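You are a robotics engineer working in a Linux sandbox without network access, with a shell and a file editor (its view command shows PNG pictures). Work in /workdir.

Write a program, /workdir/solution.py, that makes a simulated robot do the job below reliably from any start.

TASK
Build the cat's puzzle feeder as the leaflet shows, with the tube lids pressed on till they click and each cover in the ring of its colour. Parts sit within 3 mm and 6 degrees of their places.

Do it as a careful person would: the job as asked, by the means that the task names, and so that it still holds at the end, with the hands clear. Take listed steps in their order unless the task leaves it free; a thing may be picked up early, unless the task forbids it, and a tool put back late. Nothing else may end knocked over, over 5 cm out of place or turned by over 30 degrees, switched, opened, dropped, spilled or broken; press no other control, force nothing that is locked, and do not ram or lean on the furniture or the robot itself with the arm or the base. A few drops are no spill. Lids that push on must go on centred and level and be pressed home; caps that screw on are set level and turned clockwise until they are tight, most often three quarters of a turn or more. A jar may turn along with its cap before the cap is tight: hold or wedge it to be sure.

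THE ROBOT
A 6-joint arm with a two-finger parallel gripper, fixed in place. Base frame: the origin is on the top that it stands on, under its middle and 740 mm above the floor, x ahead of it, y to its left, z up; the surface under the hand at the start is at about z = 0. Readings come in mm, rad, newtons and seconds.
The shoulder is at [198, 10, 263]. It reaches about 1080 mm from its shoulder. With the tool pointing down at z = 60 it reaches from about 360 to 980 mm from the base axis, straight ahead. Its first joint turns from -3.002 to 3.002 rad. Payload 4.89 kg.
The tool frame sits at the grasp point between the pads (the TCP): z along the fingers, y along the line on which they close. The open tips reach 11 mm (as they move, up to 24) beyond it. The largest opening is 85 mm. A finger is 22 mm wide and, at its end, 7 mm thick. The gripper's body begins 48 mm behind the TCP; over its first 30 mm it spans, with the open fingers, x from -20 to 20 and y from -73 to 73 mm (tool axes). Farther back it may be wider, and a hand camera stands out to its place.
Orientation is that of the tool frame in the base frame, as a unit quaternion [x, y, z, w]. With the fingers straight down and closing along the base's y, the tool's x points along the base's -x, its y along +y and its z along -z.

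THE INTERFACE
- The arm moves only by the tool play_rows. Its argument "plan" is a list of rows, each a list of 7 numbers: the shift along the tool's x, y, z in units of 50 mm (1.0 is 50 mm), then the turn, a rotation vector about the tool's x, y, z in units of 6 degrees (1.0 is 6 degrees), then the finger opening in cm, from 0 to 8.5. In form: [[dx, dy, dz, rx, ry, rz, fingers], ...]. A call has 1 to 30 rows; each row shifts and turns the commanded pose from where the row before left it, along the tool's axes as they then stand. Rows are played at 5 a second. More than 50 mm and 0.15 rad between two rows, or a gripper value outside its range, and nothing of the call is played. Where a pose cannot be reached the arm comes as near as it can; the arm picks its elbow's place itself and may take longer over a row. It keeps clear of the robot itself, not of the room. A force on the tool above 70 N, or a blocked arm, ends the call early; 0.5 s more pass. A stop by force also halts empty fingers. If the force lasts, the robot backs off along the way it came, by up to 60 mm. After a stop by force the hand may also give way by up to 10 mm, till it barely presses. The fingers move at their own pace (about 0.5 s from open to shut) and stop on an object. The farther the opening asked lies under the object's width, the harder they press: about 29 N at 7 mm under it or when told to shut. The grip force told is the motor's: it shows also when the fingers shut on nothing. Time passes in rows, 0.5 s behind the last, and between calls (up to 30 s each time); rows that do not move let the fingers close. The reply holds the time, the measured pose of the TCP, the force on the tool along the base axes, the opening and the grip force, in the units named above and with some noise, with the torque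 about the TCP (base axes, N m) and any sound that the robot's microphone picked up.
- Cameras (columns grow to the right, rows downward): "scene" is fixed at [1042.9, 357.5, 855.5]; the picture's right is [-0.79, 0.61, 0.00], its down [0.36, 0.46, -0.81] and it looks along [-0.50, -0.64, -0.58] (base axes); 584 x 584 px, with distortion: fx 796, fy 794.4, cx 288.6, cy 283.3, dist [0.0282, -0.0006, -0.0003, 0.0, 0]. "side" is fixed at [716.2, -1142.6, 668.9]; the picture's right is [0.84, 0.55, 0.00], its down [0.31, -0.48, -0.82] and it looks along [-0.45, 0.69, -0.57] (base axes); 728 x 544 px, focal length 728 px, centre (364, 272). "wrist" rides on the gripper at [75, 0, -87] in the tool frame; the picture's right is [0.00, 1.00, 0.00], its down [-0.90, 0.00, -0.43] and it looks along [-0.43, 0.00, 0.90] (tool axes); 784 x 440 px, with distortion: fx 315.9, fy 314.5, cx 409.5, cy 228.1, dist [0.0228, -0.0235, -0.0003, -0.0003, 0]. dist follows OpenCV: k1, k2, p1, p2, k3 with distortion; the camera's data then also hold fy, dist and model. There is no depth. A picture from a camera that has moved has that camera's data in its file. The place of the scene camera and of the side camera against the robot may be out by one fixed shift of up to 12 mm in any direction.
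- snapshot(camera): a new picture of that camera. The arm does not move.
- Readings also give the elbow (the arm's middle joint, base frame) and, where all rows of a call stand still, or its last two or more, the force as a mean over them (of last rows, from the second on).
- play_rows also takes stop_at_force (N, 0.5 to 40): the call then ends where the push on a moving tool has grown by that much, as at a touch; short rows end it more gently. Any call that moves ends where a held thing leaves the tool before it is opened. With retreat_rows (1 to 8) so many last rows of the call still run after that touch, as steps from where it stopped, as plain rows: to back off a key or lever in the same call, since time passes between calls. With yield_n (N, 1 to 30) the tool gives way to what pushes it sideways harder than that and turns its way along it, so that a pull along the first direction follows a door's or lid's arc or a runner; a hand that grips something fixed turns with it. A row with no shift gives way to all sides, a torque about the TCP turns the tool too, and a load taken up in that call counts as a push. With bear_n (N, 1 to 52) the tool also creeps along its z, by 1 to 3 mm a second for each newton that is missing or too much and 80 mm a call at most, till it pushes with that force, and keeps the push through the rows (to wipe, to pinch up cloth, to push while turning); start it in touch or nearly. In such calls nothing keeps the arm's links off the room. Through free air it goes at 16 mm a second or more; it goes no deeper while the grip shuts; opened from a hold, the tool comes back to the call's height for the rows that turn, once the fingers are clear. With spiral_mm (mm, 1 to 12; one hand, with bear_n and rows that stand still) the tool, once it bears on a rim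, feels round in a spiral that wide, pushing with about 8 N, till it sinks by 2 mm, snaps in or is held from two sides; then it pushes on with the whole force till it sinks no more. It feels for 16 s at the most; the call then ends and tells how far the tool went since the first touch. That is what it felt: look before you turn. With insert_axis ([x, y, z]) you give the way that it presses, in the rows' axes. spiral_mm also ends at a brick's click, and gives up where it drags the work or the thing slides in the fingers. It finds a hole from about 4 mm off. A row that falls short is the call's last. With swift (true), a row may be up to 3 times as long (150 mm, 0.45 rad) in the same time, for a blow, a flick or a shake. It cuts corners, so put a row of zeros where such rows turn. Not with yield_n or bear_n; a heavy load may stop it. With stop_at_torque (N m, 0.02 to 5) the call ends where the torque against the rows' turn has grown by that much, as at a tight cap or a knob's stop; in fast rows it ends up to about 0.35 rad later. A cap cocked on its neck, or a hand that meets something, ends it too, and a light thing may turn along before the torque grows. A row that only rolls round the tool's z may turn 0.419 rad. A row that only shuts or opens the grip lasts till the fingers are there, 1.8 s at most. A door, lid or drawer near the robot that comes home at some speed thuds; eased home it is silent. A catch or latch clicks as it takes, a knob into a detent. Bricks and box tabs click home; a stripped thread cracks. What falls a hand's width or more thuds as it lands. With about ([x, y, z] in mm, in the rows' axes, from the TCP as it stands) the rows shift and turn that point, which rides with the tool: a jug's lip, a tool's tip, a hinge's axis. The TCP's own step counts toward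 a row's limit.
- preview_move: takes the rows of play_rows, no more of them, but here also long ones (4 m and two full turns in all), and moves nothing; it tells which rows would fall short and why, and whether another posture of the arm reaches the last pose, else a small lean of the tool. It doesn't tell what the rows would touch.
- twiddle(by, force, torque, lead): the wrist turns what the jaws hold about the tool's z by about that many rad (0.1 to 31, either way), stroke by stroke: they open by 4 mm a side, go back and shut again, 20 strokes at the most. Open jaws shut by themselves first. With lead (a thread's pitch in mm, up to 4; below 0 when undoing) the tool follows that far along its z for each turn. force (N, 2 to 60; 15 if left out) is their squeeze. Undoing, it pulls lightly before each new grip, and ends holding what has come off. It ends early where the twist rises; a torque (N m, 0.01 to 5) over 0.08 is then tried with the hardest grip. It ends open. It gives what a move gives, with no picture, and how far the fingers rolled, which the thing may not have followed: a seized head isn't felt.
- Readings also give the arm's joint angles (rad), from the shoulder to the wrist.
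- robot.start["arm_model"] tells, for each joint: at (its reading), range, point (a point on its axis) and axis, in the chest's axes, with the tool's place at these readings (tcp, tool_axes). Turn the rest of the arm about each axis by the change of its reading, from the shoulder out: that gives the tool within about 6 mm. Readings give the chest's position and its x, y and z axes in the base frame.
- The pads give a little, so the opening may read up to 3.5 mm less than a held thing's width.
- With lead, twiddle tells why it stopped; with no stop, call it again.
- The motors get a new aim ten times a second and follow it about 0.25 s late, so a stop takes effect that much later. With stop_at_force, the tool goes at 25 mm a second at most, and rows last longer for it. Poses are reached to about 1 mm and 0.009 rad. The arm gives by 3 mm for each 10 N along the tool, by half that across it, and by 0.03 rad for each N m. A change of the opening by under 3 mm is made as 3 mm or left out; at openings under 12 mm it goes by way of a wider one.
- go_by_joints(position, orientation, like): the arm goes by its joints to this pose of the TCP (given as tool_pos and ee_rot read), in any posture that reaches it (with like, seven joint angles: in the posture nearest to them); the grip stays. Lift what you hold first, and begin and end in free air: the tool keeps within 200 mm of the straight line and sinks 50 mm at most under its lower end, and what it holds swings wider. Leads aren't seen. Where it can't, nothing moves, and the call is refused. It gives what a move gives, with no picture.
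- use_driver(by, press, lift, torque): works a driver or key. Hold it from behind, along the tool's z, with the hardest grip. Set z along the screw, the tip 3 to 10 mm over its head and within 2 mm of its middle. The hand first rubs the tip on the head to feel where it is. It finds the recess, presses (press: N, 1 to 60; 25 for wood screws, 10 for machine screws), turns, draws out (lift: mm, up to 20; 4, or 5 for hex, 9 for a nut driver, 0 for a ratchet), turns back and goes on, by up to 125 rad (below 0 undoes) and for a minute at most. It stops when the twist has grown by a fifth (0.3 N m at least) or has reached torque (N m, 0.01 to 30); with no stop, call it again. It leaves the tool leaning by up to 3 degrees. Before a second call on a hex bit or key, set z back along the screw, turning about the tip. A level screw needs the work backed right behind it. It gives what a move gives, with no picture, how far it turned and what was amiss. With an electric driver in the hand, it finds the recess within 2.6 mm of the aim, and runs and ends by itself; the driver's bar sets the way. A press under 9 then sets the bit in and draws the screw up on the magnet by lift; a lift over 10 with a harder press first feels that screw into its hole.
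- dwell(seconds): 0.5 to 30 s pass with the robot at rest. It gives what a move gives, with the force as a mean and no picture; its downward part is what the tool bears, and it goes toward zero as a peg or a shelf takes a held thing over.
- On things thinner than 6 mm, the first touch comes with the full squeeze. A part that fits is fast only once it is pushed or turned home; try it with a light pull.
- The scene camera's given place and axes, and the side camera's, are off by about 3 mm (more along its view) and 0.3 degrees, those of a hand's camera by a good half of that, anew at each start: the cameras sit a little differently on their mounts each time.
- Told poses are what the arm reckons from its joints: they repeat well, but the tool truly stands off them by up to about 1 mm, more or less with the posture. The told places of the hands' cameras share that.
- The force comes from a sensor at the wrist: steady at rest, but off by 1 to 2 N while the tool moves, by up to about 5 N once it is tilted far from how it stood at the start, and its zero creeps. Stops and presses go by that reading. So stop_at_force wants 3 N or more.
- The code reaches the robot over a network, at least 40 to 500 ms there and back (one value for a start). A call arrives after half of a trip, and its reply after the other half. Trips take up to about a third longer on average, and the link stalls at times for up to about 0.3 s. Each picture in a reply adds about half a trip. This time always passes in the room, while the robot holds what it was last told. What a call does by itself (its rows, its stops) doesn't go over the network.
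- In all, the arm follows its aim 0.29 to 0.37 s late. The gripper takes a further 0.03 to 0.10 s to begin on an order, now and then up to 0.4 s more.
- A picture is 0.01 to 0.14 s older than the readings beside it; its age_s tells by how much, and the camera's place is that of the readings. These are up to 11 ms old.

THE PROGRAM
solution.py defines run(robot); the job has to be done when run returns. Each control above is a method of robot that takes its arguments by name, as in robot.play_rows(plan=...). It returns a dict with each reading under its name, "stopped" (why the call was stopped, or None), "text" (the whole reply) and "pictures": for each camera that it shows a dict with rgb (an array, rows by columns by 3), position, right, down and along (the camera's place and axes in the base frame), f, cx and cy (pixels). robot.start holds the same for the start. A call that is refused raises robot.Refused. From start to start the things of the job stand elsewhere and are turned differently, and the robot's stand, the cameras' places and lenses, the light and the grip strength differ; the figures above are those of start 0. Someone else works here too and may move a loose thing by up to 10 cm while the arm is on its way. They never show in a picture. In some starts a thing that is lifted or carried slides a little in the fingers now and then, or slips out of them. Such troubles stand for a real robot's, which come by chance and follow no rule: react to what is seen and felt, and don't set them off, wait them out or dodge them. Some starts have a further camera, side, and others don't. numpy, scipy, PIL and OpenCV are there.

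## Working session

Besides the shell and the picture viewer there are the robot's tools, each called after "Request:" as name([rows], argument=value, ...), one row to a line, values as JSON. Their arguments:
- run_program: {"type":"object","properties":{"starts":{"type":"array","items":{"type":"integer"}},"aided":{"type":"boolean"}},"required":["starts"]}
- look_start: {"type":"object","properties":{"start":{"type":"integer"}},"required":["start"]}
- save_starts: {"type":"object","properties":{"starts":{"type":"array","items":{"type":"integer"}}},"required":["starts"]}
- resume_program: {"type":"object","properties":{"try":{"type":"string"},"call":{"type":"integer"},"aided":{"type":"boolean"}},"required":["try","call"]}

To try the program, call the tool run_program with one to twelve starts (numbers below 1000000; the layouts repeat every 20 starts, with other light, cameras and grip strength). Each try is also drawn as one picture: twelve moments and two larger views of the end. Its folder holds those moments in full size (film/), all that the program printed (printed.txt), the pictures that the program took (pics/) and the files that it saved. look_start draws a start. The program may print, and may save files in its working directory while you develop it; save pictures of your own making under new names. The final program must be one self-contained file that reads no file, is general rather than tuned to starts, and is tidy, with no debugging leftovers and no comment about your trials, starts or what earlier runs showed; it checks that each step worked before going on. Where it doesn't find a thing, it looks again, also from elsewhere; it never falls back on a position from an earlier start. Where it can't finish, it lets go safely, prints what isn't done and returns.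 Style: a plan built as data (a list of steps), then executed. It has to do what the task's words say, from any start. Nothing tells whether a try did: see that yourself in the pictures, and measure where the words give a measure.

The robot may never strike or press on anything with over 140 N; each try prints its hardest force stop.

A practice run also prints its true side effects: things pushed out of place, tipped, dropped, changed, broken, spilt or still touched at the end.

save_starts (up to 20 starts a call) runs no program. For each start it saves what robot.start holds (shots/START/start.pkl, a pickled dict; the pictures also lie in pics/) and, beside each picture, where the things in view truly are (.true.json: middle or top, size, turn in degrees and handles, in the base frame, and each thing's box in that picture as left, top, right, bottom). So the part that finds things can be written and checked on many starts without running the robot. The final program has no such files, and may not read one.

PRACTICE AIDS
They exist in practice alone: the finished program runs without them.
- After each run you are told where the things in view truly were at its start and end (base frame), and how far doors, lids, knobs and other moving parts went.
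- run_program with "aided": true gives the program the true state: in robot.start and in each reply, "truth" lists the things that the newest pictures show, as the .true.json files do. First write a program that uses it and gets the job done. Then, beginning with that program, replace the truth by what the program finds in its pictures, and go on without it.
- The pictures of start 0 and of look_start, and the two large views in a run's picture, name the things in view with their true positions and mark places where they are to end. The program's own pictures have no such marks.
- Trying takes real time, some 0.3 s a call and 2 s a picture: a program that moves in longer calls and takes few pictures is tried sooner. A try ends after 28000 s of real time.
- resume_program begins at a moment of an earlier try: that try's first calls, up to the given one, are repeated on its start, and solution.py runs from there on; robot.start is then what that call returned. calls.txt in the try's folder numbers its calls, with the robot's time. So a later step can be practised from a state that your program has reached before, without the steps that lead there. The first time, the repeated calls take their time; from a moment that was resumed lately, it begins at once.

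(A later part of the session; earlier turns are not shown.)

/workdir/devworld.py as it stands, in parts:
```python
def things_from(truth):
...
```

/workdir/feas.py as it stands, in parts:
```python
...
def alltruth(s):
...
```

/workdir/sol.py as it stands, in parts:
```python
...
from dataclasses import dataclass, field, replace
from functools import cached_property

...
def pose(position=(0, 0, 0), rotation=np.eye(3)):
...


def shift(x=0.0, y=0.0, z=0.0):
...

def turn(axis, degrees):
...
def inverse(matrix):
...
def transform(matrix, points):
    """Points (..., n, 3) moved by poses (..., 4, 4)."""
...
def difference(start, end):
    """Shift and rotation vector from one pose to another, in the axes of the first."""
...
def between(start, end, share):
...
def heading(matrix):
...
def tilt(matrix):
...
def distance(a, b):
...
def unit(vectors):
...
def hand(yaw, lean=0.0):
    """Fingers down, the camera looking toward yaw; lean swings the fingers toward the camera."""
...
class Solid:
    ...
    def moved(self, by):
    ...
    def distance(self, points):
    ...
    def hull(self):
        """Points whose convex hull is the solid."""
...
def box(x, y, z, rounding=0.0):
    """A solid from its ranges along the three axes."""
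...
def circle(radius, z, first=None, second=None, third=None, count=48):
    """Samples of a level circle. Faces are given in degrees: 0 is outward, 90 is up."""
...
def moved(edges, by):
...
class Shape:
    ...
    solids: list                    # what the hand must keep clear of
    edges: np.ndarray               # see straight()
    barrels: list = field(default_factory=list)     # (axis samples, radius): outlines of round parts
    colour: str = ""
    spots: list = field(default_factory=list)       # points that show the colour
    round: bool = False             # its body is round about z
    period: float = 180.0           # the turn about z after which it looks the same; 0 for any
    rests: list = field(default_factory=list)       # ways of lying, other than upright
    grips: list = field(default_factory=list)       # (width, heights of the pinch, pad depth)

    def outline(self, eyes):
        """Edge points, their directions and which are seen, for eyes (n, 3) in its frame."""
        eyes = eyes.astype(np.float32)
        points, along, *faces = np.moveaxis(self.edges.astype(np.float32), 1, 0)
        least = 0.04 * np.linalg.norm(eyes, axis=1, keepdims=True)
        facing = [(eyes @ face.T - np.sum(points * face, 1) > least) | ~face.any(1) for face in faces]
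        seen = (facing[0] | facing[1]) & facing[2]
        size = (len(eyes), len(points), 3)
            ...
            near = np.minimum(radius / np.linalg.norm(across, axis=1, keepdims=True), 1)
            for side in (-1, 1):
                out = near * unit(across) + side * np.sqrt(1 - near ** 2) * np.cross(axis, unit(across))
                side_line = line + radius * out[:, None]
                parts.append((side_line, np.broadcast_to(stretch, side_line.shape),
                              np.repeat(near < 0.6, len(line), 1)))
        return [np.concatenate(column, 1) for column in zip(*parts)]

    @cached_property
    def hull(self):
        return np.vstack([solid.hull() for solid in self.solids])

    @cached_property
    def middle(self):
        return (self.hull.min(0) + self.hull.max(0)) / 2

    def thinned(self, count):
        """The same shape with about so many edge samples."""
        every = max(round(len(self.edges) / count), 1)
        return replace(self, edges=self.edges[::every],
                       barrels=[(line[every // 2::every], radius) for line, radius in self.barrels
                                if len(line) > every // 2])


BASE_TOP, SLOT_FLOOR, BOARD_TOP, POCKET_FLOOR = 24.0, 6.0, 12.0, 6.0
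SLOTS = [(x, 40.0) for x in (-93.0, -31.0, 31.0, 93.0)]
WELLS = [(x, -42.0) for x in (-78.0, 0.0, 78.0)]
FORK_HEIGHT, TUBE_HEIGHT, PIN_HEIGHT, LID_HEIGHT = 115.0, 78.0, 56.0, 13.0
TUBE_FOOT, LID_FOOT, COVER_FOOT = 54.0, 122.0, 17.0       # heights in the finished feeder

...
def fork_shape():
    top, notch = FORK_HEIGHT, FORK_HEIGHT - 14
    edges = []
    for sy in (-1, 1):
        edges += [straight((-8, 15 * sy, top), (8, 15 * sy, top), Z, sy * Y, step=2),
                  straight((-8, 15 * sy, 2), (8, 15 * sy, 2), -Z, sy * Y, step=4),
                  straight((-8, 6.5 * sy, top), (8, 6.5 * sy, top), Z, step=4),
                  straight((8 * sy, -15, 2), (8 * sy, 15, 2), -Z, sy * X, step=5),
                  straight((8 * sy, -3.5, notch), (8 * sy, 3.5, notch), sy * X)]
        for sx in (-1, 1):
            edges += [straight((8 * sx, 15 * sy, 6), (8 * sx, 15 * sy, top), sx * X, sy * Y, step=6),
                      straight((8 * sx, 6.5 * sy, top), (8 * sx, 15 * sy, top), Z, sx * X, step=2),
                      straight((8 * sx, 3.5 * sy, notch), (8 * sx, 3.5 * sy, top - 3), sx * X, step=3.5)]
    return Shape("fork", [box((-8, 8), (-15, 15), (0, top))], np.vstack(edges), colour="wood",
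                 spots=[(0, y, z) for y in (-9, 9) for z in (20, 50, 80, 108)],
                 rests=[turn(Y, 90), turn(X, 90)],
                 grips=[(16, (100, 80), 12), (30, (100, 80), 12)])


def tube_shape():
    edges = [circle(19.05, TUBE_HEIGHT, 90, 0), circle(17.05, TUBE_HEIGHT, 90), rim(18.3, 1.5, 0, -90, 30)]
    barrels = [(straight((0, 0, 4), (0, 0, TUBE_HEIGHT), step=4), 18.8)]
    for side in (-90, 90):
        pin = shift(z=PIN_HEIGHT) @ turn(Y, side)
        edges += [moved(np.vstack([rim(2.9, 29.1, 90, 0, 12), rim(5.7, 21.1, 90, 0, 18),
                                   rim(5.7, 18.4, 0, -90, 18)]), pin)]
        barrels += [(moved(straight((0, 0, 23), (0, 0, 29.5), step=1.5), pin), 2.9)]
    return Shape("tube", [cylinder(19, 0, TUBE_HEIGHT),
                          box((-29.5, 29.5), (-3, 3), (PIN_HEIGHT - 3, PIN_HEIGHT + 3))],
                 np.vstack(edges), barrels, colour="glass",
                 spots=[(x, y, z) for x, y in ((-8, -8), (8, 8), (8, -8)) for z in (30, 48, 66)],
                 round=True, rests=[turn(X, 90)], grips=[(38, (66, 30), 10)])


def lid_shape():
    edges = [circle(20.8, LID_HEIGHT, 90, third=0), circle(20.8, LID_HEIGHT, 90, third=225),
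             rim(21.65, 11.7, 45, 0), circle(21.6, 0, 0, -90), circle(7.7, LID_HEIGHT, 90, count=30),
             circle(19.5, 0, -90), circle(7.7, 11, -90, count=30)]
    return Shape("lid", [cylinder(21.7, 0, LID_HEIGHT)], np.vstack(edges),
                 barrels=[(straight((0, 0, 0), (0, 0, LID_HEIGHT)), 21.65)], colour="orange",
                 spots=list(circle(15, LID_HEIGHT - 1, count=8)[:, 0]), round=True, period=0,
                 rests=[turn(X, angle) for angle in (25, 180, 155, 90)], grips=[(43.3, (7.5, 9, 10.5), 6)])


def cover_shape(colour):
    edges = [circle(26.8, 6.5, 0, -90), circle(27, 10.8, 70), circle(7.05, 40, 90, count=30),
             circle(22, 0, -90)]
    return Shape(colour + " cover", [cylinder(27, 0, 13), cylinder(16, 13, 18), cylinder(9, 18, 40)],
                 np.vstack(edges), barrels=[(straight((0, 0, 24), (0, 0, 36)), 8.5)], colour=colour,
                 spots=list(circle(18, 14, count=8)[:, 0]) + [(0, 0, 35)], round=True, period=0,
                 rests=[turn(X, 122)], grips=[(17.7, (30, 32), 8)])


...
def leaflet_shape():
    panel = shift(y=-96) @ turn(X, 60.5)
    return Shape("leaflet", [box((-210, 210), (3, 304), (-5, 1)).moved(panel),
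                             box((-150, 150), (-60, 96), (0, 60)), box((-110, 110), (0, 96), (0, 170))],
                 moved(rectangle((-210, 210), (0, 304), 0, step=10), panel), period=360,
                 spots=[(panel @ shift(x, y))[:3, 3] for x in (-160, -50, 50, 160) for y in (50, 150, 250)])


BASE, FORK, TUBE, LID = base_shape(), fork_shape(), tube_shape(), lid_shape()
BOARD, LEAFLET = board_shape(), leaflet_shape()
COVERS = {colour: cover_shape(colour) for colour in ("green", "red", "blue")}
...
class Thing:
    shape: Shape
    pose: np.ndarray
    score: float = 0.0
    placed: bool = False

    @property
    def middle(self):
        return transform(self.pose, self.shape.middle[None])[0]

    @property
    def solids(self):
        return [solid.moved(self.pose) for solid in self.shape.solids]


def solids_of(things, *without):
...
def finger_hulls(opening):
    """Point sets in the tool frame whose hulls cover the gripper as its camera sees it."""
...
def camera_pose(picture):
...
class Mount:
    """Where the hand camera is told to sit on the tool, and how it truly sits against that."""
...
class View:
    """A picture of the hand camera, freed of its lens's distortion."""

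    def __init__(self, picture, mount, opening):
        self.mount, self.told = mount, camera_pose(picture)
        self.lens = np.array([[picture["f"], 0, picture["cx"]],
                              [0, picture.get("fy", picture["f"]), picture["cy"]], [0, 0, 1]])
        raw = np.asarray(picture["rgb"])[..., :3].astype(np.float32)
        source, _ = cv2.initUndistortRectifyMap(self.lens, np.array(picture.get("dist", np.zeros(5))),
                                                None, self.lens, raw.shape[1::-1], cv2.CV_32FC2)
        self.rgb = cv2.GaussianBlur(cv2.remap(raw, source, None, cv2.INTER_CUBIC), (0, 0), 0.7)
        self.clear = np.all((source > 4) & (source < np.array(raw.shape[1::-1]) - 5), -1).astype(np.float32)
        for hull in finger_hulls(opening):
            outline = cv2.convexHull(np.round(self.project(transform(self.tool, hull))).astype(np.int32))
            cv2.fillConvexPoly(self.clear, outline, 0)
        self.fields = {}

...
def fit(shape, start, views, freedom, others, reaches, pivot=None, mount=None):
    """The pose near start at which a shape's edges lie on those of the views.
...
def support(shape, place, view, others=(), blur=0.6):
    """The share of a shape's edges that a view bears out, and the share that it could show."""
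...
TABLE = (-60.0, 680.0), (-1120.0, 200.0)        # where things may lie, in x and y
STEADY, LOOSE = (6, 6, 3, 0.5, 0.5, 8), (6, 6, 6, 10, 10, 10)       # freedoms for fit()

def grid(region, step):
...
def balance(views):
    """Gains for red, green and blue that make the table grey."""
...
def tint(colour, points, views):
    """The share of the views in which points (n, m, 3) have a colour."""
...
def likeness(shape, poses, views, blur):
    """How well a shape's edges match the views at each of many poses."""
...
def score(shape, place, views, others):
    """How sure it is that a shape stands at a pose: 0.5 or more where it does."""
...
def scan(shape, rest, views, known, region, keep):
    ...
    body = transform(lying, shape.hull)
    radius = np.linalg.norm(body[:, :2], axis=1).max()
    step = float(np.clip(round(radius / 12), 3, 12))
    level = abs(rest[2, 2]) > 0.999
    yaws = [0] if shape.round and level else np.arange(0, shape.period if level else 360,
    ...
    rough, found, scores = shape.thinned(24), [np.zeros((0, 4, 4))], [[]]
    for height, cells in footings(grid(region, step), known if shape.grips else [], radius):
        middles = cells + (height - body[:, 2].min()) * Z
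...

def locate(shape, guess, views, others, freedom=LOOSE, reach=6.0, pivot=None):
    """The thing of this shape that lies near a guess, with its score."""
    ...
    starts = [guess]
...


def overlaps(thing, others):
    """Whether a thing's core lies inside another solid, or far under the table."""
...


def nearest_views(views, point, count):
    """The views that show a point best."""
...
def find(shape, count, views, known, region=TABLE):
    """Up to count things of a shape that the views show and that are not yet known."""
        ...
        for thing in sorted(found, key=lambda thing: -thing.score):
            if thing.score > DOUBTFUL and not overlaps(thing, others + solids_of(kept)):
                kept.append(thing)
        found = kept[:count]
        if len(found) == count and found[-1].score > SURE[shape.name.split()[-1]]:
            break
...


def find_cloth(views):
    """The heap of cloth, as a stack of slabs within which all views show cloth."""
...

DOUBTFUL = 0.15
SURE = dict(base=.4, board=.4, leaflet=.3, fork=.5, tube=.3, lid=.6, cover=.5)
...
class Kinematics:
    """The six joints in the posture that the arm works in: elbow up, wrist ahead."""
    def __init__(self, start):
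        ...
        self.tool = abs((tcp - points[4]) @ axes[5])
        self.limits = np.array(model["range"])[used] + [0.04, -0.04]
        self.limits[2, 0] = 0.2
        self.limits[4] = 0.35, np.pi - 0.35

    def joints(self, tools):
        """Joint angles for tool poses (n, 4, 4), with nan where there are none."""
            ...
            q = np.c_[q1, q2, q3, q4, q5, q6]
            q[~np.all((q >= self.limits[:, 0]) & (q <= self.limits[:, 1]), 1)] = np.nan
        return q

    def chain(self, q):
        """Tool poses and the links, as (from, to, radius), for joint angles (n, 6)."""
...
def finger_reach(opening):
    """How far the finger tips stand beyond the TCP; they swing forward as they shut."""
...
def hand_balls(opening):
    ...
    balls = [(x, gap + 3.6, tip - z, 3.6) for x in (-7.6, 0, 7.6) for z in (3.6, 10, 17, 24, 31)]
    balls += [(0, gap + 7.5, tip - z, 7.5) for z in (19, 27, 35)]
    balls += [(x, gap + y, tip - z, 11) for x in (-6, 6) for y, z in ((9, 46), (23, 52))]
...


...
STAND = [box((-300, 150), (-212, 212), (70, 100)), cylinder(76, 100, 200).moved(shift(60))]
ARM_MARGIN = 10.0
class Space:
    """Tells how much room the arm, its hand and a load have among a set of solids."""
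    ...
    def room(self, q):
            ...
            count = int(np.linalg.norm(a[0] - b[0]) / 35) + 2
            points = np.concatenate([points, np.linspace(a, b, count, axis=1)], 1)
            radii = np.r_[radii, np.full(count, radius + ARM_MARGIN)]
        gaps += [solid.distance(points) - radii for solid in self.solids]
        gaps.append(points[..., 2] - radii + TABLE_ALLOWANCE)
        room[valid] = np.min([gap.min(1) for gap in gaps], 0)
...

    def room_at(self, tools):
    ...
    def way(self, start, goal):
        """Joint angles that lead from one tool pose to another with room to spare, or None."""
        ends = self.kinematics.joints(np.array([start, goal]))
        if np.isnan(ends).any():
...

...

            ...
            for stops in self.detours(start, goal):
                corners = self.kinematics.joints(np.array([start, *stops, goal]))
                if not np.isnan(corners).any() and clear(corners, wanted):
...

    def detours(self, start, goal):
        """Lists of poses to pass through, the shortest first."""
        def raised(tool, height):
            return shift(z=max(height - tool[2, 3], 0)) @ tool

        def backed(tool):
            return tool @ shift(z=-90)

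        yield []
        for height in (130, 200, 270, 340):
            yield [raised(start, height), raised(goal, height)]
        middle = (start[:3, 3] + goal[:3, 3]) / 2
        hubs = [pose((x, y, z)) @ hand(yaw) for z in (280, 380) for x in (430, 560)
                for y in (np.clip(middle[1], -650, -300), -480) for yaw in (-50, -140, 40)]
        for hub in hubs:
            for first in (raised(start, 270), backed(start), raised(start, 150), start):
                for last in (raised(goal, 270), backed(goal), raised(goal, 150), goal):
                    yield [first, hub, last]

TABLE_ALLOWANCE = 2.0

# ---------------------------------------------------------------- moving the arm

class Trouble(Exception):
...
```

```bash
cd /workdir && python3 - <<'EOF'
s=open('/workdir/src/20_shapes.py').read()
s=s.replace('''    grips: list = field(default_factory=list)       # (width, heights of the pinch, pad depth)
''','''    pinches: list = field(default_factory=list)     # (width, yaws, height, depths of the finger tips)
    topples: tuple = (0,)           # tilts from which it falls onto its foot
    entry: float = 0.0              # how deep it goes into its seat
''')
s=s.replace("grips=[(16, (100, 80), 12), (30, (100, 80), 12)])","entry=18,\n                 pinches=[(16, (90, 270), 100, (12, 5)), (30, (0, 180), 100, (12, 5))])")
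s=s.replace("grips=[(38, (66, 30), 10)])","entry=14,\n                 pinches=[(38, ALL_ROUND, 66, (10, 5))])")
s=s.replace("grips=[(43.3, (7.5, 9, 10.5), 6)])","topples=(0, 30, 60), entry=10,\n                 pinches=[(43.3, ALL_ROUND, 8, (5.5, 4, 2.5))])")
s=s.replace("grips=[(17.7, (30, 32), 8)])","topples=(0, 20, 35), entry=7,\n                 pinches=[(17.7, ALL_ROUND, 32, (9, 5))])")
s=s.replace("TUBE_FOOT, LID_FOOT","ALL_ROUND = range(0, 360, 15)\nTUBE_FOOT, LID_FOOT")
s=s.replace('''    @cached_property
    def middle(self):''','''    @cached_property
    def balls(self):
        """Points on its surface, as balls without size."""
        low, high = (np.vstack([solid.hull()[first:first + 16] for solid in self.solids]) for first in (0, 16))
        points = np.linspace(low, high, int(np.ptp(self.hull[:, 2]) / 30) + 2)[:, ::2].reshape(-1, 3)
        return np.c_[points, np.ones(len(points))]

    @cached_property
    def middle(self):''')
s=s.replace('''    score: float = 0.0
    placed: bool = False
''','''    score: float = 0.0
    placed: bool = False
    checked: bool = False           # seen from close by
''')
open('/workdir/src/20_shapes.py','w').write(s)

s=open('/workdir/src/30_view.py').read()
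s=s.replace("def __init__(self, picture, mount, opening):","def __init__(self, picture, mount, opening, load=()):")
s=s.replace("for hull in finger_hulls(opening):","for hull in [*finger_hulls(opening), *load]:")
open('/workdir/src/30_view.py','w').write(s)

s=open('/workdir/src/45_find.py').read()
s=s.replace('shape.grips','shape.pinches')
a=s.index('def locate('); b=s.index('def overlaps')
s=s[:a]+'''def locate(shape, guess, views, others, freedom=LOOSE, pivot=None):
    """The thing of this shape that lies near a guess, with its score."""
    pivot = pose(Thing(shape, guess).middle) if pivot is None else pivot
    steps = np.linspace(-1.3, 1.3, 9)
    shifts = np.array([pivot @ shift(x * freedom[0], y * freedom[1]) @ inverse(pivot) for x in steps for y in steps])
    likeliest = shifts[np.argmax(likeness(shape.thinned(90), shifts @ guess, views, 2.0))] @ guess
    starts, reaches = [guess, likeliest], (6, 4.5, 3.5, 2.5, 2, 1.5, 1.5)
    if shape.round and shape.period:
        guess = fit(shape, likeliest, views, freedom, others, reaches[:3], pivot)
        if freedom[5] > 5:
            spun = np.array([guess @ turn(Z, angle) for angle in range(-90, 90, 5)])
            guess = spun[np.argmax(likeness(shape, spun, views, 1.0))]
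        starts = [guess @ shift(*offset) for offset in 1.5 * np.array([0 * X, X, Y, Z, -X, -Y, -Z])]
        reaches = reaches[2:]
    places = [fit(shape, start, views, freedom, others, reaches, pivot) for start in starts]
    scores = [score(shape, place, views, others) for place in places]
    return Thing(shape, places[int(np.argmax(scores))], max(scores))


def levelled(place):
    return pose(place[:3, 3]) @ turn(Z, heading(place))


def locate_resting(shape, guess, views, others):
    """Like locate, but takes a thing as upright, or as lying this way round, unless it plainly is not."""
    found = locate(shape, guess, views, others)
    if tilt(found.pose) < 9:
        middle = shift(*shape.middle)
        rival = locate(shape, levelled(found.pose @ middle) @ inverse(middle), views, others, LEVEL)
        return rival if rival.score > found.score - 0.04 else found
    if tilt(found.pose) > 60 and shape.period:
        rival = locate(shape, found.pose @ shift(z=2 * shape.middle[2]) @ turn(X, 180), views, others)
        return rival if rival.score > found.score else found
    return found


'''+s[b:]
s=s.replace("STEADY, LOOSE = (6, 6, 3, 0.5, 0.5, 8), (6, 6, 6, 10, 10, 10)       # freedoms for fit()","LEVEL, LOOSE = (4, 4, 2, 0.05, 0.05, 8), (6, 6, 6, 10, 10, 10)       # freedoms for fit()")
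s=s.replace("found.append(locate(shape, guess, near, others, LOOSE if shape.pinches else STEADY))","found.append(locate(shape, guess, near, others, LOOSE if shape.pinches else LEVEL))")
a=s.index('DOUBTFUL =')
s=s[:a].rstrip()+'\n'
s=s.replace("found[-1].score > SURE[shape.name.split()[-1]]","found[-1].score > shape.sure")
s=s.replace("thing.score > DOUBTFUL","thing.score > 0.6 * shape.sure")
open('/workdir/src/45_find.py','w').write(s)
s=open('/workdir/src/20_shapes.py').read()
s=s.replace('''    entry: float = 0.0 ''','''    sure: float = 0.5               # the score from which a find is beyond doubt
    entry: float = 0.0 ''').replace("rests=[turn(X, 90)], entry=14","rests=[turn(X, 90)], sure=0.35, entry=14").replace("topples=(0, 30, 60),","sure=0.6, topples=(0, 30, 60),").replace("panel), period=360,","panel), period=360, sure=0.4,")
open('/workdir/src/20_shapes.py','w').write(s)

s=open('/workdir/src/50_kin.py').read()
s=s.replace("\nTABLE_ALLOWANCE = 2.0\n","").replace(" + TABLE_ALLOWANCE","")
s=s.replace("    balls += [(0, gap + 7.5,","    balls += [(x, gap + y, tip, 0) for x in (-11, 11) for y in (0, 7)]\n    balls += [(0, gap + 7.5,")
s=s.replace("        gaps += [solid.distance(points) - radii for solid in self.solids]\n",
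'''        low, high = points.min((0, 1)) - 120, points.max((0, 1)) + 120
        for solid in self.solids:
            reach = np.abs(solid.pose[:3, :3]) @ solid.half
            if np.all((solid.pose[:3, 3] + reach > low) & (solid.pose[:3, 3] - reach < high)):
                gaps.append(solid.distance(points) - radii)
''')
a=s.index('    def detours')
s=s[:a]+'''    def detours(self, start, goal):
        """Lists of poses to pass through: over everything that may stand on the table first."""
        def raised(tool, height):
            lowest = np.min(transform(tool, self.balls[:, :3])[:, 2] - self.balls[:, 3])
            return shift(z=max(height - lowest, 0)) @ tool

        def backed(tool):
            return tool @ shift(z=-90)

        if distance(start, goal) < 130:
            yield []
        for height in (150, 210, 300):
            yield [raised(start, height), raised(goal, height)]
            yield [raised(backed(start), height), raised(backed(goal), height)]
        yield []
        middle = (start[:3, 3] + goal[:3, 3]) / 2
        hubs = [pose((x, y, z)) @ hand(yaw) for z in (280, 380) for x in (430, 560)
                for y in (np.clip(middle[1], -650, -300), -480) for yaw in (-50, -140, 40)]
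        for hub in hubs:
            for first in (raised(start, 250), backed(start), raised(start, 130), start):
                for last in (raised(goal, 250), backed(goal), raised(goal, 130), goal):
                    yield [first, hub, last]
'''
open('/workdir/src/50_kin.py','w').write(s)
EOF
cat > src/60_arm.py <<'EOF'


# ---------------------------------------------------------------- moving the arm

class Trouble(Exception):
    """A step did not go as meant."""


@dataclass
class Load:
    """A part in the fingers: its pose in the tool frame and the width at which it is held."""
    thing: Thing
    hold: np.ndarray
    width: float

    @property
    def balls(self):
        balls = self.thing.shape.balls
        return np.c_[transform(self.hold, balls[:, :3]), balls[:, 3]]


class Arm:
    """Moves the tool to poses in the base frame."""

    def __init__(self, robot):
        self.robot, self.reading = robot, robot.start
        self.kinematics = Kinematics(robot.start)
        self.aim = self.tool
        self.opening = min(self.width, 85.0)
        self.load = None
        self.heard = ""
        self.mount = Mount(inverse(self.tool) @ camera_pose(robot.start["pictures"]["wrist"]))

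    @property
    def tool(self):
        return pose(self.reading["tool_pos"], Rotation.from_quat(self.reading["ee_rot"]).as_matrix())

    @property
    def width(self):
        return self.reading["grip_width"]

    def rows(self, poses):
        steps = [difference(a, b) for a, b in zip([self.aim, *poses], poses)]
        return [[*map(float, step[:3] / 50), *map(float, np.degrees(step[3:]) / 6), self.opening / 10]
                for step in steps]

    def play(self, poses, **options):
        """Plays one row for each pose. Returns whether a touch that was asked for ended it."""
        for first in range(0, len(poses), 30):
            batch = poses[first:first + 30]
            self.reading = self.robot.play_rows(plan=self.rows(batch), **options)
            self.heard += str(self.reading.get("heard", ""))
            stopped = self.reading["stopped"] or ""
            touched = "as much as was asked" in stopped
            if touched:
                way = unit(batch[-1][:3, 3] - self.aim[:3, 3])
                self.aim = shift(*way * (way @ (self.tool[:3, 3] - self.aim[:3, 3]))) @ self.aim
            else:
                self.aim = self.tool if stopped else batch[-1]
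            if self.load and ("left the tool" in stopped or self.width < self.load.width - 5):
                self.load.thing.pose = self.tool @ self.load.hold
                self.load = None
                raise Trouble("the part slipped out of the fingers")
            if touched:
                return True
            if stopped:
                raise Trouble(stopped)
        return False

    def line(self, goal, step=25.0, **options):
        change = difference(self.aim, goal)
        count = int(max(np.linalg.norm(change[:3]) / step, np.linalg.norm(change[3:]) / 0.12)) + 1
        return self.play([between(self.aim, goal, (i + 1) / count) for i in range(count)], **options)

    def rise(self, height, step=15.0):
        self.line(shift(z=height) @ self.aim, step)

    def trim(self, goal):
        """Goes to a pose close by and takes up what the joints lag behind."""
        self.line(goal, 10)
        for _ in range(3):
            miss = goal[:3, 3] - self.tool[:3, 3]
            if np.linalg.norm(miss[:2]) < 0.3:
                break
            self.play([shift(*0.8 * miss[:2]) @ self.aim])

    def travel(self, goal, space):
        """Goes to a pose on a way that keeps clear of everything known."""
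        corners = space.way(self.aim, goal)
        if corners is None:
            raise Trouble("no clear way")
        poses = []
        for a, b in zip(corners, corners[1:]):
            fine = self.kinematics.chain(np.linspace(a, b, 400 if np.abs(b - a).max() > 1e-4 else 0))[0]
            for index, tool in enumerate(fine):
                last = poses[-1] if poses else self.aim
                turned = np.arccos(np.clip((np.sum(last[:3, :3] * tool[:3, :3]) - 1) / 2, -1, 1))
                if distance(last, tool) > (26 if self.load else 36) or turned > 0.125 or index == len(fine) - 1:
                    poses.append(tool)
        self.play(poses + [goal])
        if distance(self.tool, goal) > 2.5:
            self.aim = self.tool
            self.line(goal)

    def fingers(self, opening):
        opening = float(np.clip(opening, 0, 85))
        if abs(opening - self.opening) > 0.5:
            self.opening = opening
            self.play([self.aim])

    def picture(self):
        return self.robot.snapshot(camera="wrist")["pictures"]["wrist"]

    def look(self, picture=None):
        """A view in which the gripper and what it holds are masked."""
        hidden = [solid.moved(self.load.hold).hull() for solid in self.load.thing.shape.solids] if self.load else []
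        return View(picture or self.picture(), self.mount, self.width, hidden)
EOF
cat > src/70_bench.py <<'EOF'


# ---------------------------------------------------------------- knowing the table

STOCK = {BASE: 1, BOARD: 2, LEAFLET: 1, **dict.fromkeys(COVERS.values(), 1), LID: 3, FORK: 4, TUBE: 3}

# x, y, z, yaw and lean of the hand for views that together cover the table
SURVEY = [(450, 40, 390, -90, -15), (290, 10, 390, -90, -15), (230, -230, 390, -45, -15),
          (600, -350, 390, -180, -15), (260, -520, 390, 0, 0), (500, -600, 390, -180, 0),
          (480, -740, 310, -120, -15), (200, -750, 340, -45, -15), (200, -800, 380, 0, 0)]

# where things may reach up to, as long as the table has not been seen
UNSEEN = [box((-80, 100), (-900, -230), (0, 275)), box((100, 700), (-1150, 220), (0, 150))]


class Bench:
    """What stands on the table, kept up to date from the camera."""

    def __init__(self, arm):
        self.arm, self.things, self.mistakes = arm, [], []
        self.random = np.random.default_rng(0)
        self.surveys = 0

    def all(self, shape):
        return [thing for thing in self.things if thing.shape is shape]

    @property
    def base(self):
        if not self.all(BASE):
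            raise Trouble("the base is not in sight")
        return self.all(BASE)[0]

    def solids(self, *without):
        """The solids of all things but these and the one in the hand."""
        held = [self.arm.load.thing] if self.arm.load else []
        return solids_of(self.things, *without, *held)

    def space(self, opening=None, without=(), load=None):
        """The room for the hand as it is now, or with another opening or load."""
        if opening is None:
            opening, load = self.arm.width, self.arm.load
        unseen = [] if self.all(LEAFLET) else UNSEEN[:1] if self.things else UNSEEN
        return Space(self.arm.kinematics, self.solids(*without) + unseen, opening, [load.balls] if load else [])

    def go(self, goal):
        self.arm.travel(goal, self.space())

    def tour(self, choices):
        """A view from the first pose that can be reached out of each list of poses."""
        views = []
        for poses in choices:
            space = self.space()
            for tool in np.array(poses)[space.room_at(poses) > 12][:3]:
                if space.way(self.arm.aim, tool) is not None:
                    self.arm.travel(tool, space)
                    views.append(self.arm.look())
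                    break
        return views

    def around(self, point, ranges):
        """Views of a point from all round, one from each of the ranges."""
        choices, first = [], heading(self.arm.aim) + 180
        yaws = sorted((first + np.arange(len(ranges)) * 360 / len(ranges) + 190) % 360 - 190)
        for yaw, far in zip(yaws, ranges):
            tools = [hand(yaw + swing, lean) for lean in (0, -15, 15, -30, 30, -45, -60) for swing in (0, 25, -25)]
            cameras = [tool @ self.arm.mount.told for tool in tools]
            choices.append([shift(*(point - camera[:3, 3] - far * camera[:3, 2])) @ tool
                            for tool, camera in zip(tools, cameras)])
        return self.tour(choices)

    def survey(self):
        """Looks over the whole table, each time from other places, and finds what is not known."""
        spread = np.array([35, 35, 15, 20, 5]) * min(self.surveys, 1)
        places = [[np.array(place) + self.random.uniform(-1, 1, 5) * spread for _ in range(4)] + [place]
                  for place in SURVEY]
        views = self.tour([[pose(place[:3]) @ hand(*place[3:]) for place in near] for near in places])
        self.surveys += 1
        if len(views) < 2:
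            raise Trouble("the table cannot be overlooked")
        if not self.things:
            self.arm.mount.balance = balance(views)
            self.things = find_cloth(views)
            for base in find(BASE, 1, views, self.things):
                self.calibrate(base, views)
        self.review(views, TABLE)

    def calibrate(self, base, views):
        """Fits the camera's seat on the hand to views of the base, which lies flat on the table."""
        flat = shift(*base.pose[:2, 3]) @ turn(Z, heading(base.pose))
        base.pose = fit(BASE, flat, views, (8, 8, 0.2, 0.1, 0.1, 4), self.solids(base),
                        (6, 5, 4, 3, 3, 2, 2, 1.5, 1.5, 1.5), mount=self.arm.mount)

    def move(self, thing, place):
        """Notes a thing's new pose; what is built on the base goes with it."""
        if thing.shape is BASE:
            for part in self.things:
                if part.placed:
                    part.pose = place @ inverse(thing.pose) @ part.pose
        thing.pose = place

    def shown(self, thing, views):
        """The views that would show most of a thing from near enough."""
        others = self.solids(thing) + STAND
        return [view for view in nearest_views(views, thing.middle, 6)
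                if support(thing.shape, thing.pose, view, others)[1] > (0.5 if thing.shape.pinches else 0.25)]

    def measure(self, thing, views):
        """Refines a thing's pose from views. Returns whether it is where it was thought to be."""
        others = self.solids(thing) + STAND
        if thing.shape.pinches and len(views) > 1:
            found = locate_resting(thing.shape, thing.pose, views, others)
        else:
            found = locate(thing.shape, thing.pose, views, others, (4, 4, 0.5, 0.05, 0.05, 3))
        there = found.score > 0.75 * thing.shape.sure
        note("measure", thing, found, len(views))
        if there:
            self.move(thing, found.pose)
            thing.score = found.score
        return there

    def forget(self, thing):
        self.things.remove(thing)
        if not thing.checked and thing.score < 1.2 * thing.shape.sure:
            self.mistakes.append(thing)

    def review(self, views, region):
        """Drops the loose things that are gone from a region and finds the missing ones in it."""
        held = self.arm.load.thing if self.arm.load else None
        old_base = self.all(BASE)
        for thing in list(self.things):
            inside = all(low < at < high for at, (low, high) in zip(thing.middle, region))
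            if inside and thing.shape in STOCK and thing is not held and not thing.placed:
                shown = self.shown(thing, views)
                if len(shown) > 1 and not self.measure(thing, shown):
                    self.things.remove(thing)
        for shape, count in STOCK.items():
            missing = count - len(self.all(shape))
            if missing:
                known = [thing for thing in self.things if thing is not held and not (shape is BASE and thing.placed)]
                known += [thing for thing in self.mistakes if thing.shape is shape]
                found = find(shape, missing, views, known, region)
                found = [thing for thing in found if region is TABLE or thing.score > 0.85 * shape.sure]
                if shape is BASE and found and old_base:
                    self.move(old_base[0], found[0].pose)
                self.things += found
                note("found", shape.name, *found)

    def search(self, point):
        """Looks for missing things near a point, and then all over the table."""
        point = np.array([*point[:2], 20.0])
        region = [(max(at - 170, low), min(at + 170, high)) for at, (low, high) in zip(point, TABLE)]
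        self.review(self.around(point, (360, 360, 360)), region)
        if self.missing():
            self.survey()

    def missing(self):
        return [shape for shape, count in STOCK.items()
                if len(self.all(shape)) < count and (shape.pinches or shape is BASE)]

    def ring_colours(self, views):
        """The colour of the ring round each well."""
        rings = np.array([transform(self.base.pose @ shift(*well), circle(31.5, BASE_TOP)[:, 0]) for well in WELLS])
        shares = {colour: tint(colour, rings, views) for colour in COVERS}
        return max(permutations(COVERS), key=lambda order: sum(shares[colour][i] for i, colour in enumerate(order)))
EOF
sed -i 's/^from functools import cached_property/from functools import cache, cached_property\nfrom itertools import permutations/' src/10_head.py
cat > src/75_grip.py <<'EOF'


# ---------------------------------------------------------------- choosing grips

SPARE_OPENING = 12.0        # how much wider than a part the fingers come down
HOVER = 60.0                # how far back the hand waits before it takes a part


@cache
def holds(shape):
    """All ways to hold a shape: its poses in the tool frame, the widths, and what each costs."""
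    rows = []
    for width, yaws, height, depths in shape.pinches:
        for lean in np.arange(-180, 180, 7.5):
            for rank, depth in enumerate(depths):
                for offset in (0, -7.5, 7.5) if lean else (0,):
                    tool = turn(Y, 180 + lean) @ shift(offset, 0, depth - finger_reach(width))
                    cost = (4 + abs(lean) / 30 if lean else 0) + 1.2 * rank + abs(offset) / 10 + width / 10
                    rows += [(inverse(shift(z=height) @ turn(Z, yaw) @ tool), width, cost) for yaw in yaws]
    return [np.array(column) for column in zip(*rows)]


def turns_of(shape):
    """The turns about its own axis that leave a part as good as before."""
    return np.array([turn(Z, angle) for angle in np.arange(0, 360, shape.period or 15)])


def least_room(space, tools, moves):
    """The least clearance of each tool pose over some moves, given as functions of the poses."""
    room = np.full(len(tools), np.inf)
    for move in moves:
        open_ = room > 0
        if open_.any():
            room[open_] = np.minimum(room[open_], space.room_at(move(tools[open_])))
    return room


def upward(*heights):
    return [lambda tools, height=height: shift(z=height) @ tools for height in heights]


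def backward(*lengths):
    return [lambda tools, length=length: tools @ shift(z=-length) for length in lengths]


def roll_cost(arm, tools):
    """A small cost for turning the wrist far."""
    q = arm.kinematics.joints(np.concatenate([arm.aim[None], tools]))
    return np.nan_to_num(np.abs(q[1:, 5] - q[0, 5]) / 4, nan=1.0)


def seating(bench, load, seat, carrier=None):
    """The pose, among those as good as the seat, in which the hand sets a part in best; or None."""
    if load.hold[2, 2] > -np.cos(np.radians(12)):
        return None
    seats = seat @ turns_of(load.thing.shape)
    tools = seats @ inverse(load.hold)
    space = bench.space(load.width + SPARE_OPENING, without=[load.thing])
    room = least_room(space, tools, upward(0, 20, 50, 90))
    cost = roll_cost(bench.arm, tools) - np.minimum(room, 8) / 2
    if carrier:
        cost += 12 * np.abs(tools[:, :3, 1] @ seat[:3, 0])
    cost[room < 2] = np.inf
    return seats[np.argmin(cost)] if np.isfinite(cost).any() else None


def staging(bench, load, near):
    """A pose on the bare table in which the hand can leave a part to stand upright; or None."""
    shape = load.thing.shape
    cells = grid(((200, 581), (-860, -99)), 20)
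    clearance = np.min([solid.distance(cells + z * Z) for z in (5, 80) for solid in bench.solids(load.thing) + STAND], 0)
    radius = np.linalg.norm(cells - bench.arm.kinematics.origin * [1, 1, 0], axis=1)
    cost = np.linalg.norm(cells - near, axis=1) / 8 - np.minimum(clearance, 110)
    cost[(clearance < 55) | (radius < 400) | (radius > 850)] = np.inf
    space = bench.space(load.width + SPARE_OPENING, without=[load.thing])
    hinge = load.hold[1, :3]
    for topple in shape.topples:
        stances = np.array([turn(Z, yaw) @ turn(hinge, side * topple) for yaw in ALL_ROUND for side in (1, -1)])
        stances[:, 2, 3] = -transform(stances, shape.hull)[..., 2].min(1)
        for index in np.argsort(cost)[:120:8]:
            if np.isfinite(cost[index]):
                places = shift(*cells[index]) @ stances
                tools = places @ inverse(load.hold)
                room = least_room(space, tools, upward(0, 40) + backward(25, HOVER))
                if room.max() > 1.5:
                    return places[np.argmax(np.minimum(room, 10) - 100 * (room <= 1.5) - roll_cost(bench.arm, tools))]
    return None


def choose_grip(bench, thing, seat):
    """The best hold on a thing from which it can be seated, or else stood upright; or None."""
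    poses, widths, costs = holds(thing.shape)
    tools = thing.pose @ inverse(poses)
    lean = np.degrees(np.arccos(np.clip(-tools[:, 2, 2], -1, 1)))
    costs = costs + lean / 20 + 6 * np.abs(tools[:, 2, 1]) + roll_cost(bench.arm, tools)
    order = np.argsort(costs)
    order = order[(lean[order] < 85) & ~np.isnan(bench.arm.kinematics.joints(tools[order])[:, 0])]
    for first in range(0, len(order), 100):
        batch = order[first:first + 100]
        room, ease = np.zeros((2, len(batch)))
        for width in set(widths[batch]):
            same = widths[batch] == width
            wide, shut = bench.space(width + SPARE_OPENING), bench.space(width, without=[thing])
            room[same] = least_room(wide, tools[batch[same]], backward(0, 12, 25, 40, HOVER))
            same &= room > 1.5
            if same.any():
                room[same] = least_room(shut, tools[batch[same]], upward(0, 12, 25))
                ease[same] = bench.space(width + SPARE_OPENING, without=[thing]).room_at(shift(z=8) @ tools[batch[same]])
        ranked = np.argsort(costs[batch] - 0.4 * np.minimum(ease, 9))
        for index in batch[ranked[room[ranked] > 1.5]][:8]:
            load = Load(thing, poses[index], widths[index])
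            if seating(bench, load, seat) is not None or staging(bench, load, thing.middle) is not None:
                return load
    return None
EOF
cat > dev.py <<'EOF'


def note(*a):
    import time
    out=[]
    for x in a:
        if isinstance(x,Thing): out.append('%s(%.1f %.1f %.1f y%.1f t%.1f s%.2f)'%(x.shape.name,*x.pose[:3,3],heading(x.pose),tilt(x.pose),x.score))
        elif isinstance(x,np.ndarray): out.append(np.array2string(x,precision=2,suppress_small=True,max_line_width=200))
        elif isinstance(x,float): out.append('%.2f'%x)
        else: out.append(str(x))
    LOG.append('%6.1f %4.0f p%03d '%(STATE.get('t',0),time.process_time(),STATE.get('pic',0))+' '.join(out))
    if STATE.get('echo'): print(LOG[-1])
LOG=[]; STATE={}
EOF
cat > build.sh <<'EOF'
#!/bin/bash
cd /workdir; cat src/*.py dev.py $2 > ${1:-solution.py}
EOF
./build.sh sol.py; cat > t11.py <<'EOF'
from ds import *
from common import load as loadstart
from feas import alltruth
import sys,time
class R: pass
def bench_for(s):
    r=R(); r.start=loadstart(s); arm=Arm(r); b=Bench(arm); b.things=things_from(alltruth(s)); return b
if __name__=='__main__':
  for s in map(int,sys.argv[1:]):
    b=bench_for(s); B=b.base.pose; out=[]; t0=time.time()
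    seats={FORK:[B@shift(x,y,6) for x,y in SLOTS],TUBE:[B@shift(x,40,54) for x in (-62,0,62)],LID:[B@shift(x,40,122) for x in (-62,0,62)]}
    for c,w in zip(('blue','red','green'),WELLS): seats[COVERS[c]]=[B@shift(*w,17)]
    for sh,S in seats.items():
        for seat in S:
            for t in sorted([t for t in b.all(sh) if not t.placed],key=lambda t:distance(t.pose,seat)):
                L=choose_grip(b,t,seat)
                if L: break
            else: out.append('NONE %s %s'%(sh.name,t.pose[:3,3])); t.pose=seat; t.placed=True; continue
            tool=t.pose@inverse(L.hold); lean=180-tilt(tool); rel=180-tilt(L.hold)
            w=b.space(L.width+12).way(b.arm.aim if b.arm.aim[2,3]>300 else shift(z=100)@b.arm.aim,tool@shift(z=-HOVER))
            direct=seating(b,L,seat) is not None
            if lean>1 or not direct or w is None: out.append('%s(%d,%d) lean%d rel%d %s%s'%(sh.name,*t.pose[:2,3],lean,rel,'direct' if direct else 'stage',' NOWAY' if w is None else ''))
            t.pose=seat; t.placed=True; b.arm.aim=shift(z=300)@B@hand(0)
    print(s,'%.0fs'%(time.time()-t0),'; '.join(out),flush=True)
EOF
head -30 feas.py | grep -n "def \|^for\|^if" ; grep -n "^[a-z]" feas.py | head -20
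```

```text
4:def alltruth(s):
13:if __name__=='__main__':
1:from sol import *
2:import common
3:exec(open('devworld.py').read())
4:def alltruth(s):
13:if __name__=='__main__':
```

```bash
cd /workdir && export OMP_NUM_THREADS=1 OPENBLAS_NUM_THREADS=1; (python3 t11.py 0 1 2 3 4 5 6 7 8 9 > tmp/o1 2>&1 &  python3 t11.py 10 11 12 13 14 15 16 17 18 19 > tmp/o2 2>&1; wait); cat tmp/o1 tmp/o2
```

```text
0 28s green cover(118,-774) lean22 rel22 stage
1 25s fork(580,-830) lean22 rel22 stage; lid(182,-141) lean22 rel22 stage
2 28s fork(305,-915) lean15 rel15 stage; fork(134,-952) lean15 rel14 stage; tube(246,-371) lean0 rel0 stage; green cover(608,-783) lean15 rel14 stage
3 22s tube(353,-36) lean0 rel0 stage; blue cover(133,-831) lean15 rel15 stage
4 26s green cover(177,-990) lean22 rel22 stage
5 25s tube(307,-77) lean0 rel0 stage; lid(250,-50) lean22 rel22 stage
6 24s tube(234,-264) lean0 rel0 stage; tube(537,-225) lean0 rel0 stage
7 25s tube(190,-229) lean0 rel0 stage; lid(171,-69) lean37 rel37 stage
8 24s blue cover(282,-992) lean29 rel30 stage; green cover(389,-870) lean7 rel7 direct
9 25s fork(518,-856) lean15 rel15 stage; tube(236,-165) lean7 rel7 direct; blue cover(331,-937) lean15 rel14 stage
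10 25s tube(136,-271) lean0 rel0 stage; green cover(140,-975) lean22 rel22 stage
11 27s fork(582,-899) lean45 rel45 stage; tube(467,-23) lean0 rel0 stage; lid(169,-151) lean37 rel37 stage; green cover(493,-927) lean29 rel30 stage
12 22s lid(199,-44) lean37 rel37 stage; blue cover(112,-805) lean22 rel22 stage; green cover(277,-984) lean22 rel22 stage
13 26s fork(483,-884) lean22 rel22 stage; tube(478,-385) lean0 rel0 stage; lid(172,-180) lean22 rel22 stage; blue cover(231,-917) lean7 rel7 direct
14 27s fork(153,-936) lean7 rel7 direct; tube(560,-398) lean0 rel0 stage; green cover(148,-1008) lean30 rel30 stage
15 25s fork(475,-897) lean30 rel30 stage; tube(485,-225) lean0 rel0 stage; blue cover(176,-791) lean7 rel7 direct
16 25s tube(239,-201) lean0 rel0 stage; lid(395,-110) lean7 rel7 direct; green cover(160,-930) lean15 rel14 stage
17 3s fork(305,-865) lean0 rel0 direct NOWAY; fork(171,-875) lean0 rel0 direct NOWAY; fork(139,-931) lean15 rel14 stage NOWAY; tube(325,-320) lean0 rel0 stage NOWAY; tube(221,-277) lean15 rel89 stage NOWAY; tube(324,-232) lean0 rel0 stage NOWAY; lid(485,-416) lean0 rel0 direct NOWAY; lid(400,-294) lean0 rel0 direct NOWAY; lid(432,-82) lean0 rel0 direct NOWAY; blue cover(503,-767) lean0 rel0 direct NOWAY; red cover(389,-750) lean0 rel0 direct NOWAY; green cover(535,-913) lean29 rel30 stage NOWAY
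18 25s fork(473,-967) lean52 rel52 stage; tube(263,-210) lean0 rel0 stage; green cover(203,-994) lean22 rel22 stage
19 24s tube(500,-299) lean0 rel0 stage; tube(372,-103) lean0 rel0 stage; green cover(126,-980) lean22 rel22 stage
```

```bash
cd /workdir && python3 - <<'EOF'
s=open('/workdir/src/20_shapes.py').read()
s=s.replace("pinches=[(38, ALL_ROUND, 66, (10, 5))]","pinches=[(38, (0, 180), 66, (10, 5)), (38, ALL_ROUND, 66, (10, 5))]")
s=s.replace("    entry: float = 0.0 ","    slant: float = 10.0             # the lean of the fingers up to which it is seated without a new grip\n    entry: float = 0.0 ")
s=s.replace("entry=18,","slant=32, entry=18,").replace("entry=7,","slant=32, entry=7,")
open('/workdir/src/20_shapes.py','w').write(s)
s=open('/workdir/src/75_grip.py').read()
s=s.replace("for width, yaws, height, depths in shape.pinches:","for choice, (width, yaws, height, depths) in enumerate(shape.pinches):")
s=s.replace("cost = (4 + abs(lean) / 30 if lean else 0) + 1.2 * rank + abs(offset) / 10 + width / 10","cost = (3 + abs(lean) / 30 if lean else 0) + 1.2 * rank + abs(offset) / 10 + 3 * choice")
s=s.replace("np.radians(12)","np.radians(load.thing.shape.slant)")
open('/workdir/src/75_grip.py','w').write(s)
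s=open('/workdir/src/50_kin.py').read()
s=s.replace('''        self.limits = np.array(model["range"])[used] + [0.04, -0.04]
        self.limits[2, 0] = 0.2
        self.limits[4] = 0.35, np.pi - 0.35
''','''        self.limits = np.array(model["range"])[used]
        self.limits[2, 0] = 0.12
        self.limits[4] = 0.3, np.pi - 0.3
''').replace("def joints(self, tools):","def joints(self, tools, margin=0.08):")
s=s.replace("(q >= self.limits[:, 0]) & (q <= self.limits[:, 1])","(q >= self.limits[:, 0] + margin) & (q <= self.limits[:, 1] - margin)")
s=s.replace("self.kinematics.joints(np.array([start, goal]))","self.kinematics.joints(np.array([start, goal]), margin=-0.01)")
s=s.replace("self.kinematics.joints(np.array([start, *stops, goal]))","self.kinematics.joints(np.array([start, *stops, goal]), margin=-0.01)")
open('/workdir/src/50_kin.py','w').write(s)
EOF
./build.sh sol.py; python3 -m cProfile -s cumtime t11.py 2 2>&1 | head -28 | cut -c1-150
```

```text
2 31s fork(305,-915) lean37 rel37 stage; fork(134,-952) lean15 rel14 direct; green cover(608,-783) lean15 rel14 direct
         12813974 function calls (12799282 primitive calls) in 31.785 seconds

   Ordered by: cumulative time

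   ncalls  tottime  percall  cumtime  percall filename:lineno(function)
    388/1    0.005    0.000   31.786   31.786 {built-in method builtins.exec}
        1    0.003    0.003   31.786   31.786 t11.py:1(<module>)
       13    0.050    0.004   28.873    2.221 sol.py:895(way)
     4604    0.275    0.000   27.160    0.006 sol.py:902(clear)
     4883    1.715    0.000   26.284    0.005 sol.py:860(room)
   135292   17.457    0.000   17.457    0.000 sol.py:88(distance)
   477423    3.134    0.000    3.134    0.000 {method 'reduce' of 'numpy.ufunc' objects}
     9487    0.646    0.000    2.643    0.000 sol.py:797(chain)
       13    0.014    0.001    2.368    0.182 sol.py:1310(choose_grip)
    14649    0.834    0.000    2.107    0.000 sol.py:842(segment_distance)
    54238    0.598    0.000    1.961    0.000 numeric.py:1556(cross)
     5413    0.436    0.000    1.632    0.000 sol.py:774(joints)
      253    0.008    0.000    1.488    0.006 sol.py:882(room_at)
   192012    0.387    0.000    1.444    0.000 numeric.py:1482(moveaxis)
       59    0.004    0.000    1.374    0.023 sol.py:1248(least_room)
   159649    0.053    0.000    1.367    0.000 {method 'min' of 'numpy.ndarray' objects}
   159649    0.032    0.000    1.315    0.000 _methods.py:45(_amin)
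    47645    0.529    0.000    1.084    0.000 function_base.py:26(linspace)
       56    0.003    0.000    0.957    0.017 __init__.py:1(<module>)
        6    0.109    0.018    0.890    0.148 sol.py:1229(holds)
   384024    0.567    0.000    0.885    0.000 numeric.py:1420(normalize_axis_tuple)
    58707    0.233    0.000    0.841    0.000 _linalg.py:2623(norm)
```

```bash
cd /workdir && python3 - <<'EOF'
s=open('/workdir/src/75_grip.py').read()
s=s.replace("cost = (3 + abs(lean) / 30 if lean else 0) + 1.2 * rank + abs(offset) / 10 + 3 * choice",
"cost = 2 * (lean != 0) + 3 * (abs(lean) > shape.slant) + abs(lean) / 30\n                    cost += 1.2 * rank + abs(offset) / 10 + 3 * choice")
open('/workdir/src/75_grip.py','w').write(s)
s=open('/workdir/src/50_kin.py').read()
s=s.replace("            points = np.concatenate([points, np.linspace(a, b, count, axis=1)], 1)\n            radii = np.r_[radii, np.full(count, radius + ARM_MARGIN)]","            points = np.concatenate([points, np.linspace(a, b, count, axis=1)], 1)\n            radii = np.r_[radii, np.full(count, radius + ARM_MARGIN)]")
open('/workdir/src/50_kin.py','w').write(s)
EOF
./build.sh sol.py; python3 - <<'EOF'
from t11 import *
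b=bench_for(2); K=b.arm.kinematics
T=np.array([pose((450,-400,300))@hand(y) for y in (0,-90,-170)]+[pose((450,0,300))@hand(-90)]); q=K.joints(T)
print(Space(K,[],50).room(q))
tools,links=K.chain(q)
for a,c,r in links: print(a[0],c[0],r,[min(s.distance(np.linspace(a[0],c[0],20))).round() for s in STAND])
EOF
```

```text
[24.39 24.39 24.39 24.28]
[ 60.2  -0.1 262.9] [185.18  73.17 262.9 ] 62 [np.float64(163.0), np.float64(63.0)]
[179.23  69.68 262.9 ] [217.46   4.46 681.17] 54 [np.float64(166.0), np.float64(88.0)]
[104.47 -61.78 681.17] [ 289.82 -377.94  542.  ] 42 [np.float64(491.0), np.float64(450.0)]
[104.47 -61.78 681.17] [223.41   7.95 681.17] 60 [np.float64(581.0), np.float64(481.0)]
[ 266.53 -391.59  542.  ] [ 399.4  -313.69  542.  ] 43 [np.float64(491.0), np.float64(501.0)]
[ 391.81 -300.75  542.  ] [ 455.06 -408.63  542.  ] 43 [np.float64(512.0), np.float64(505.0)]
[ 450. -400.  562.] [ 450. -400.  415.] 43 [np.float64(474.0), np.float64(528.0)]
```

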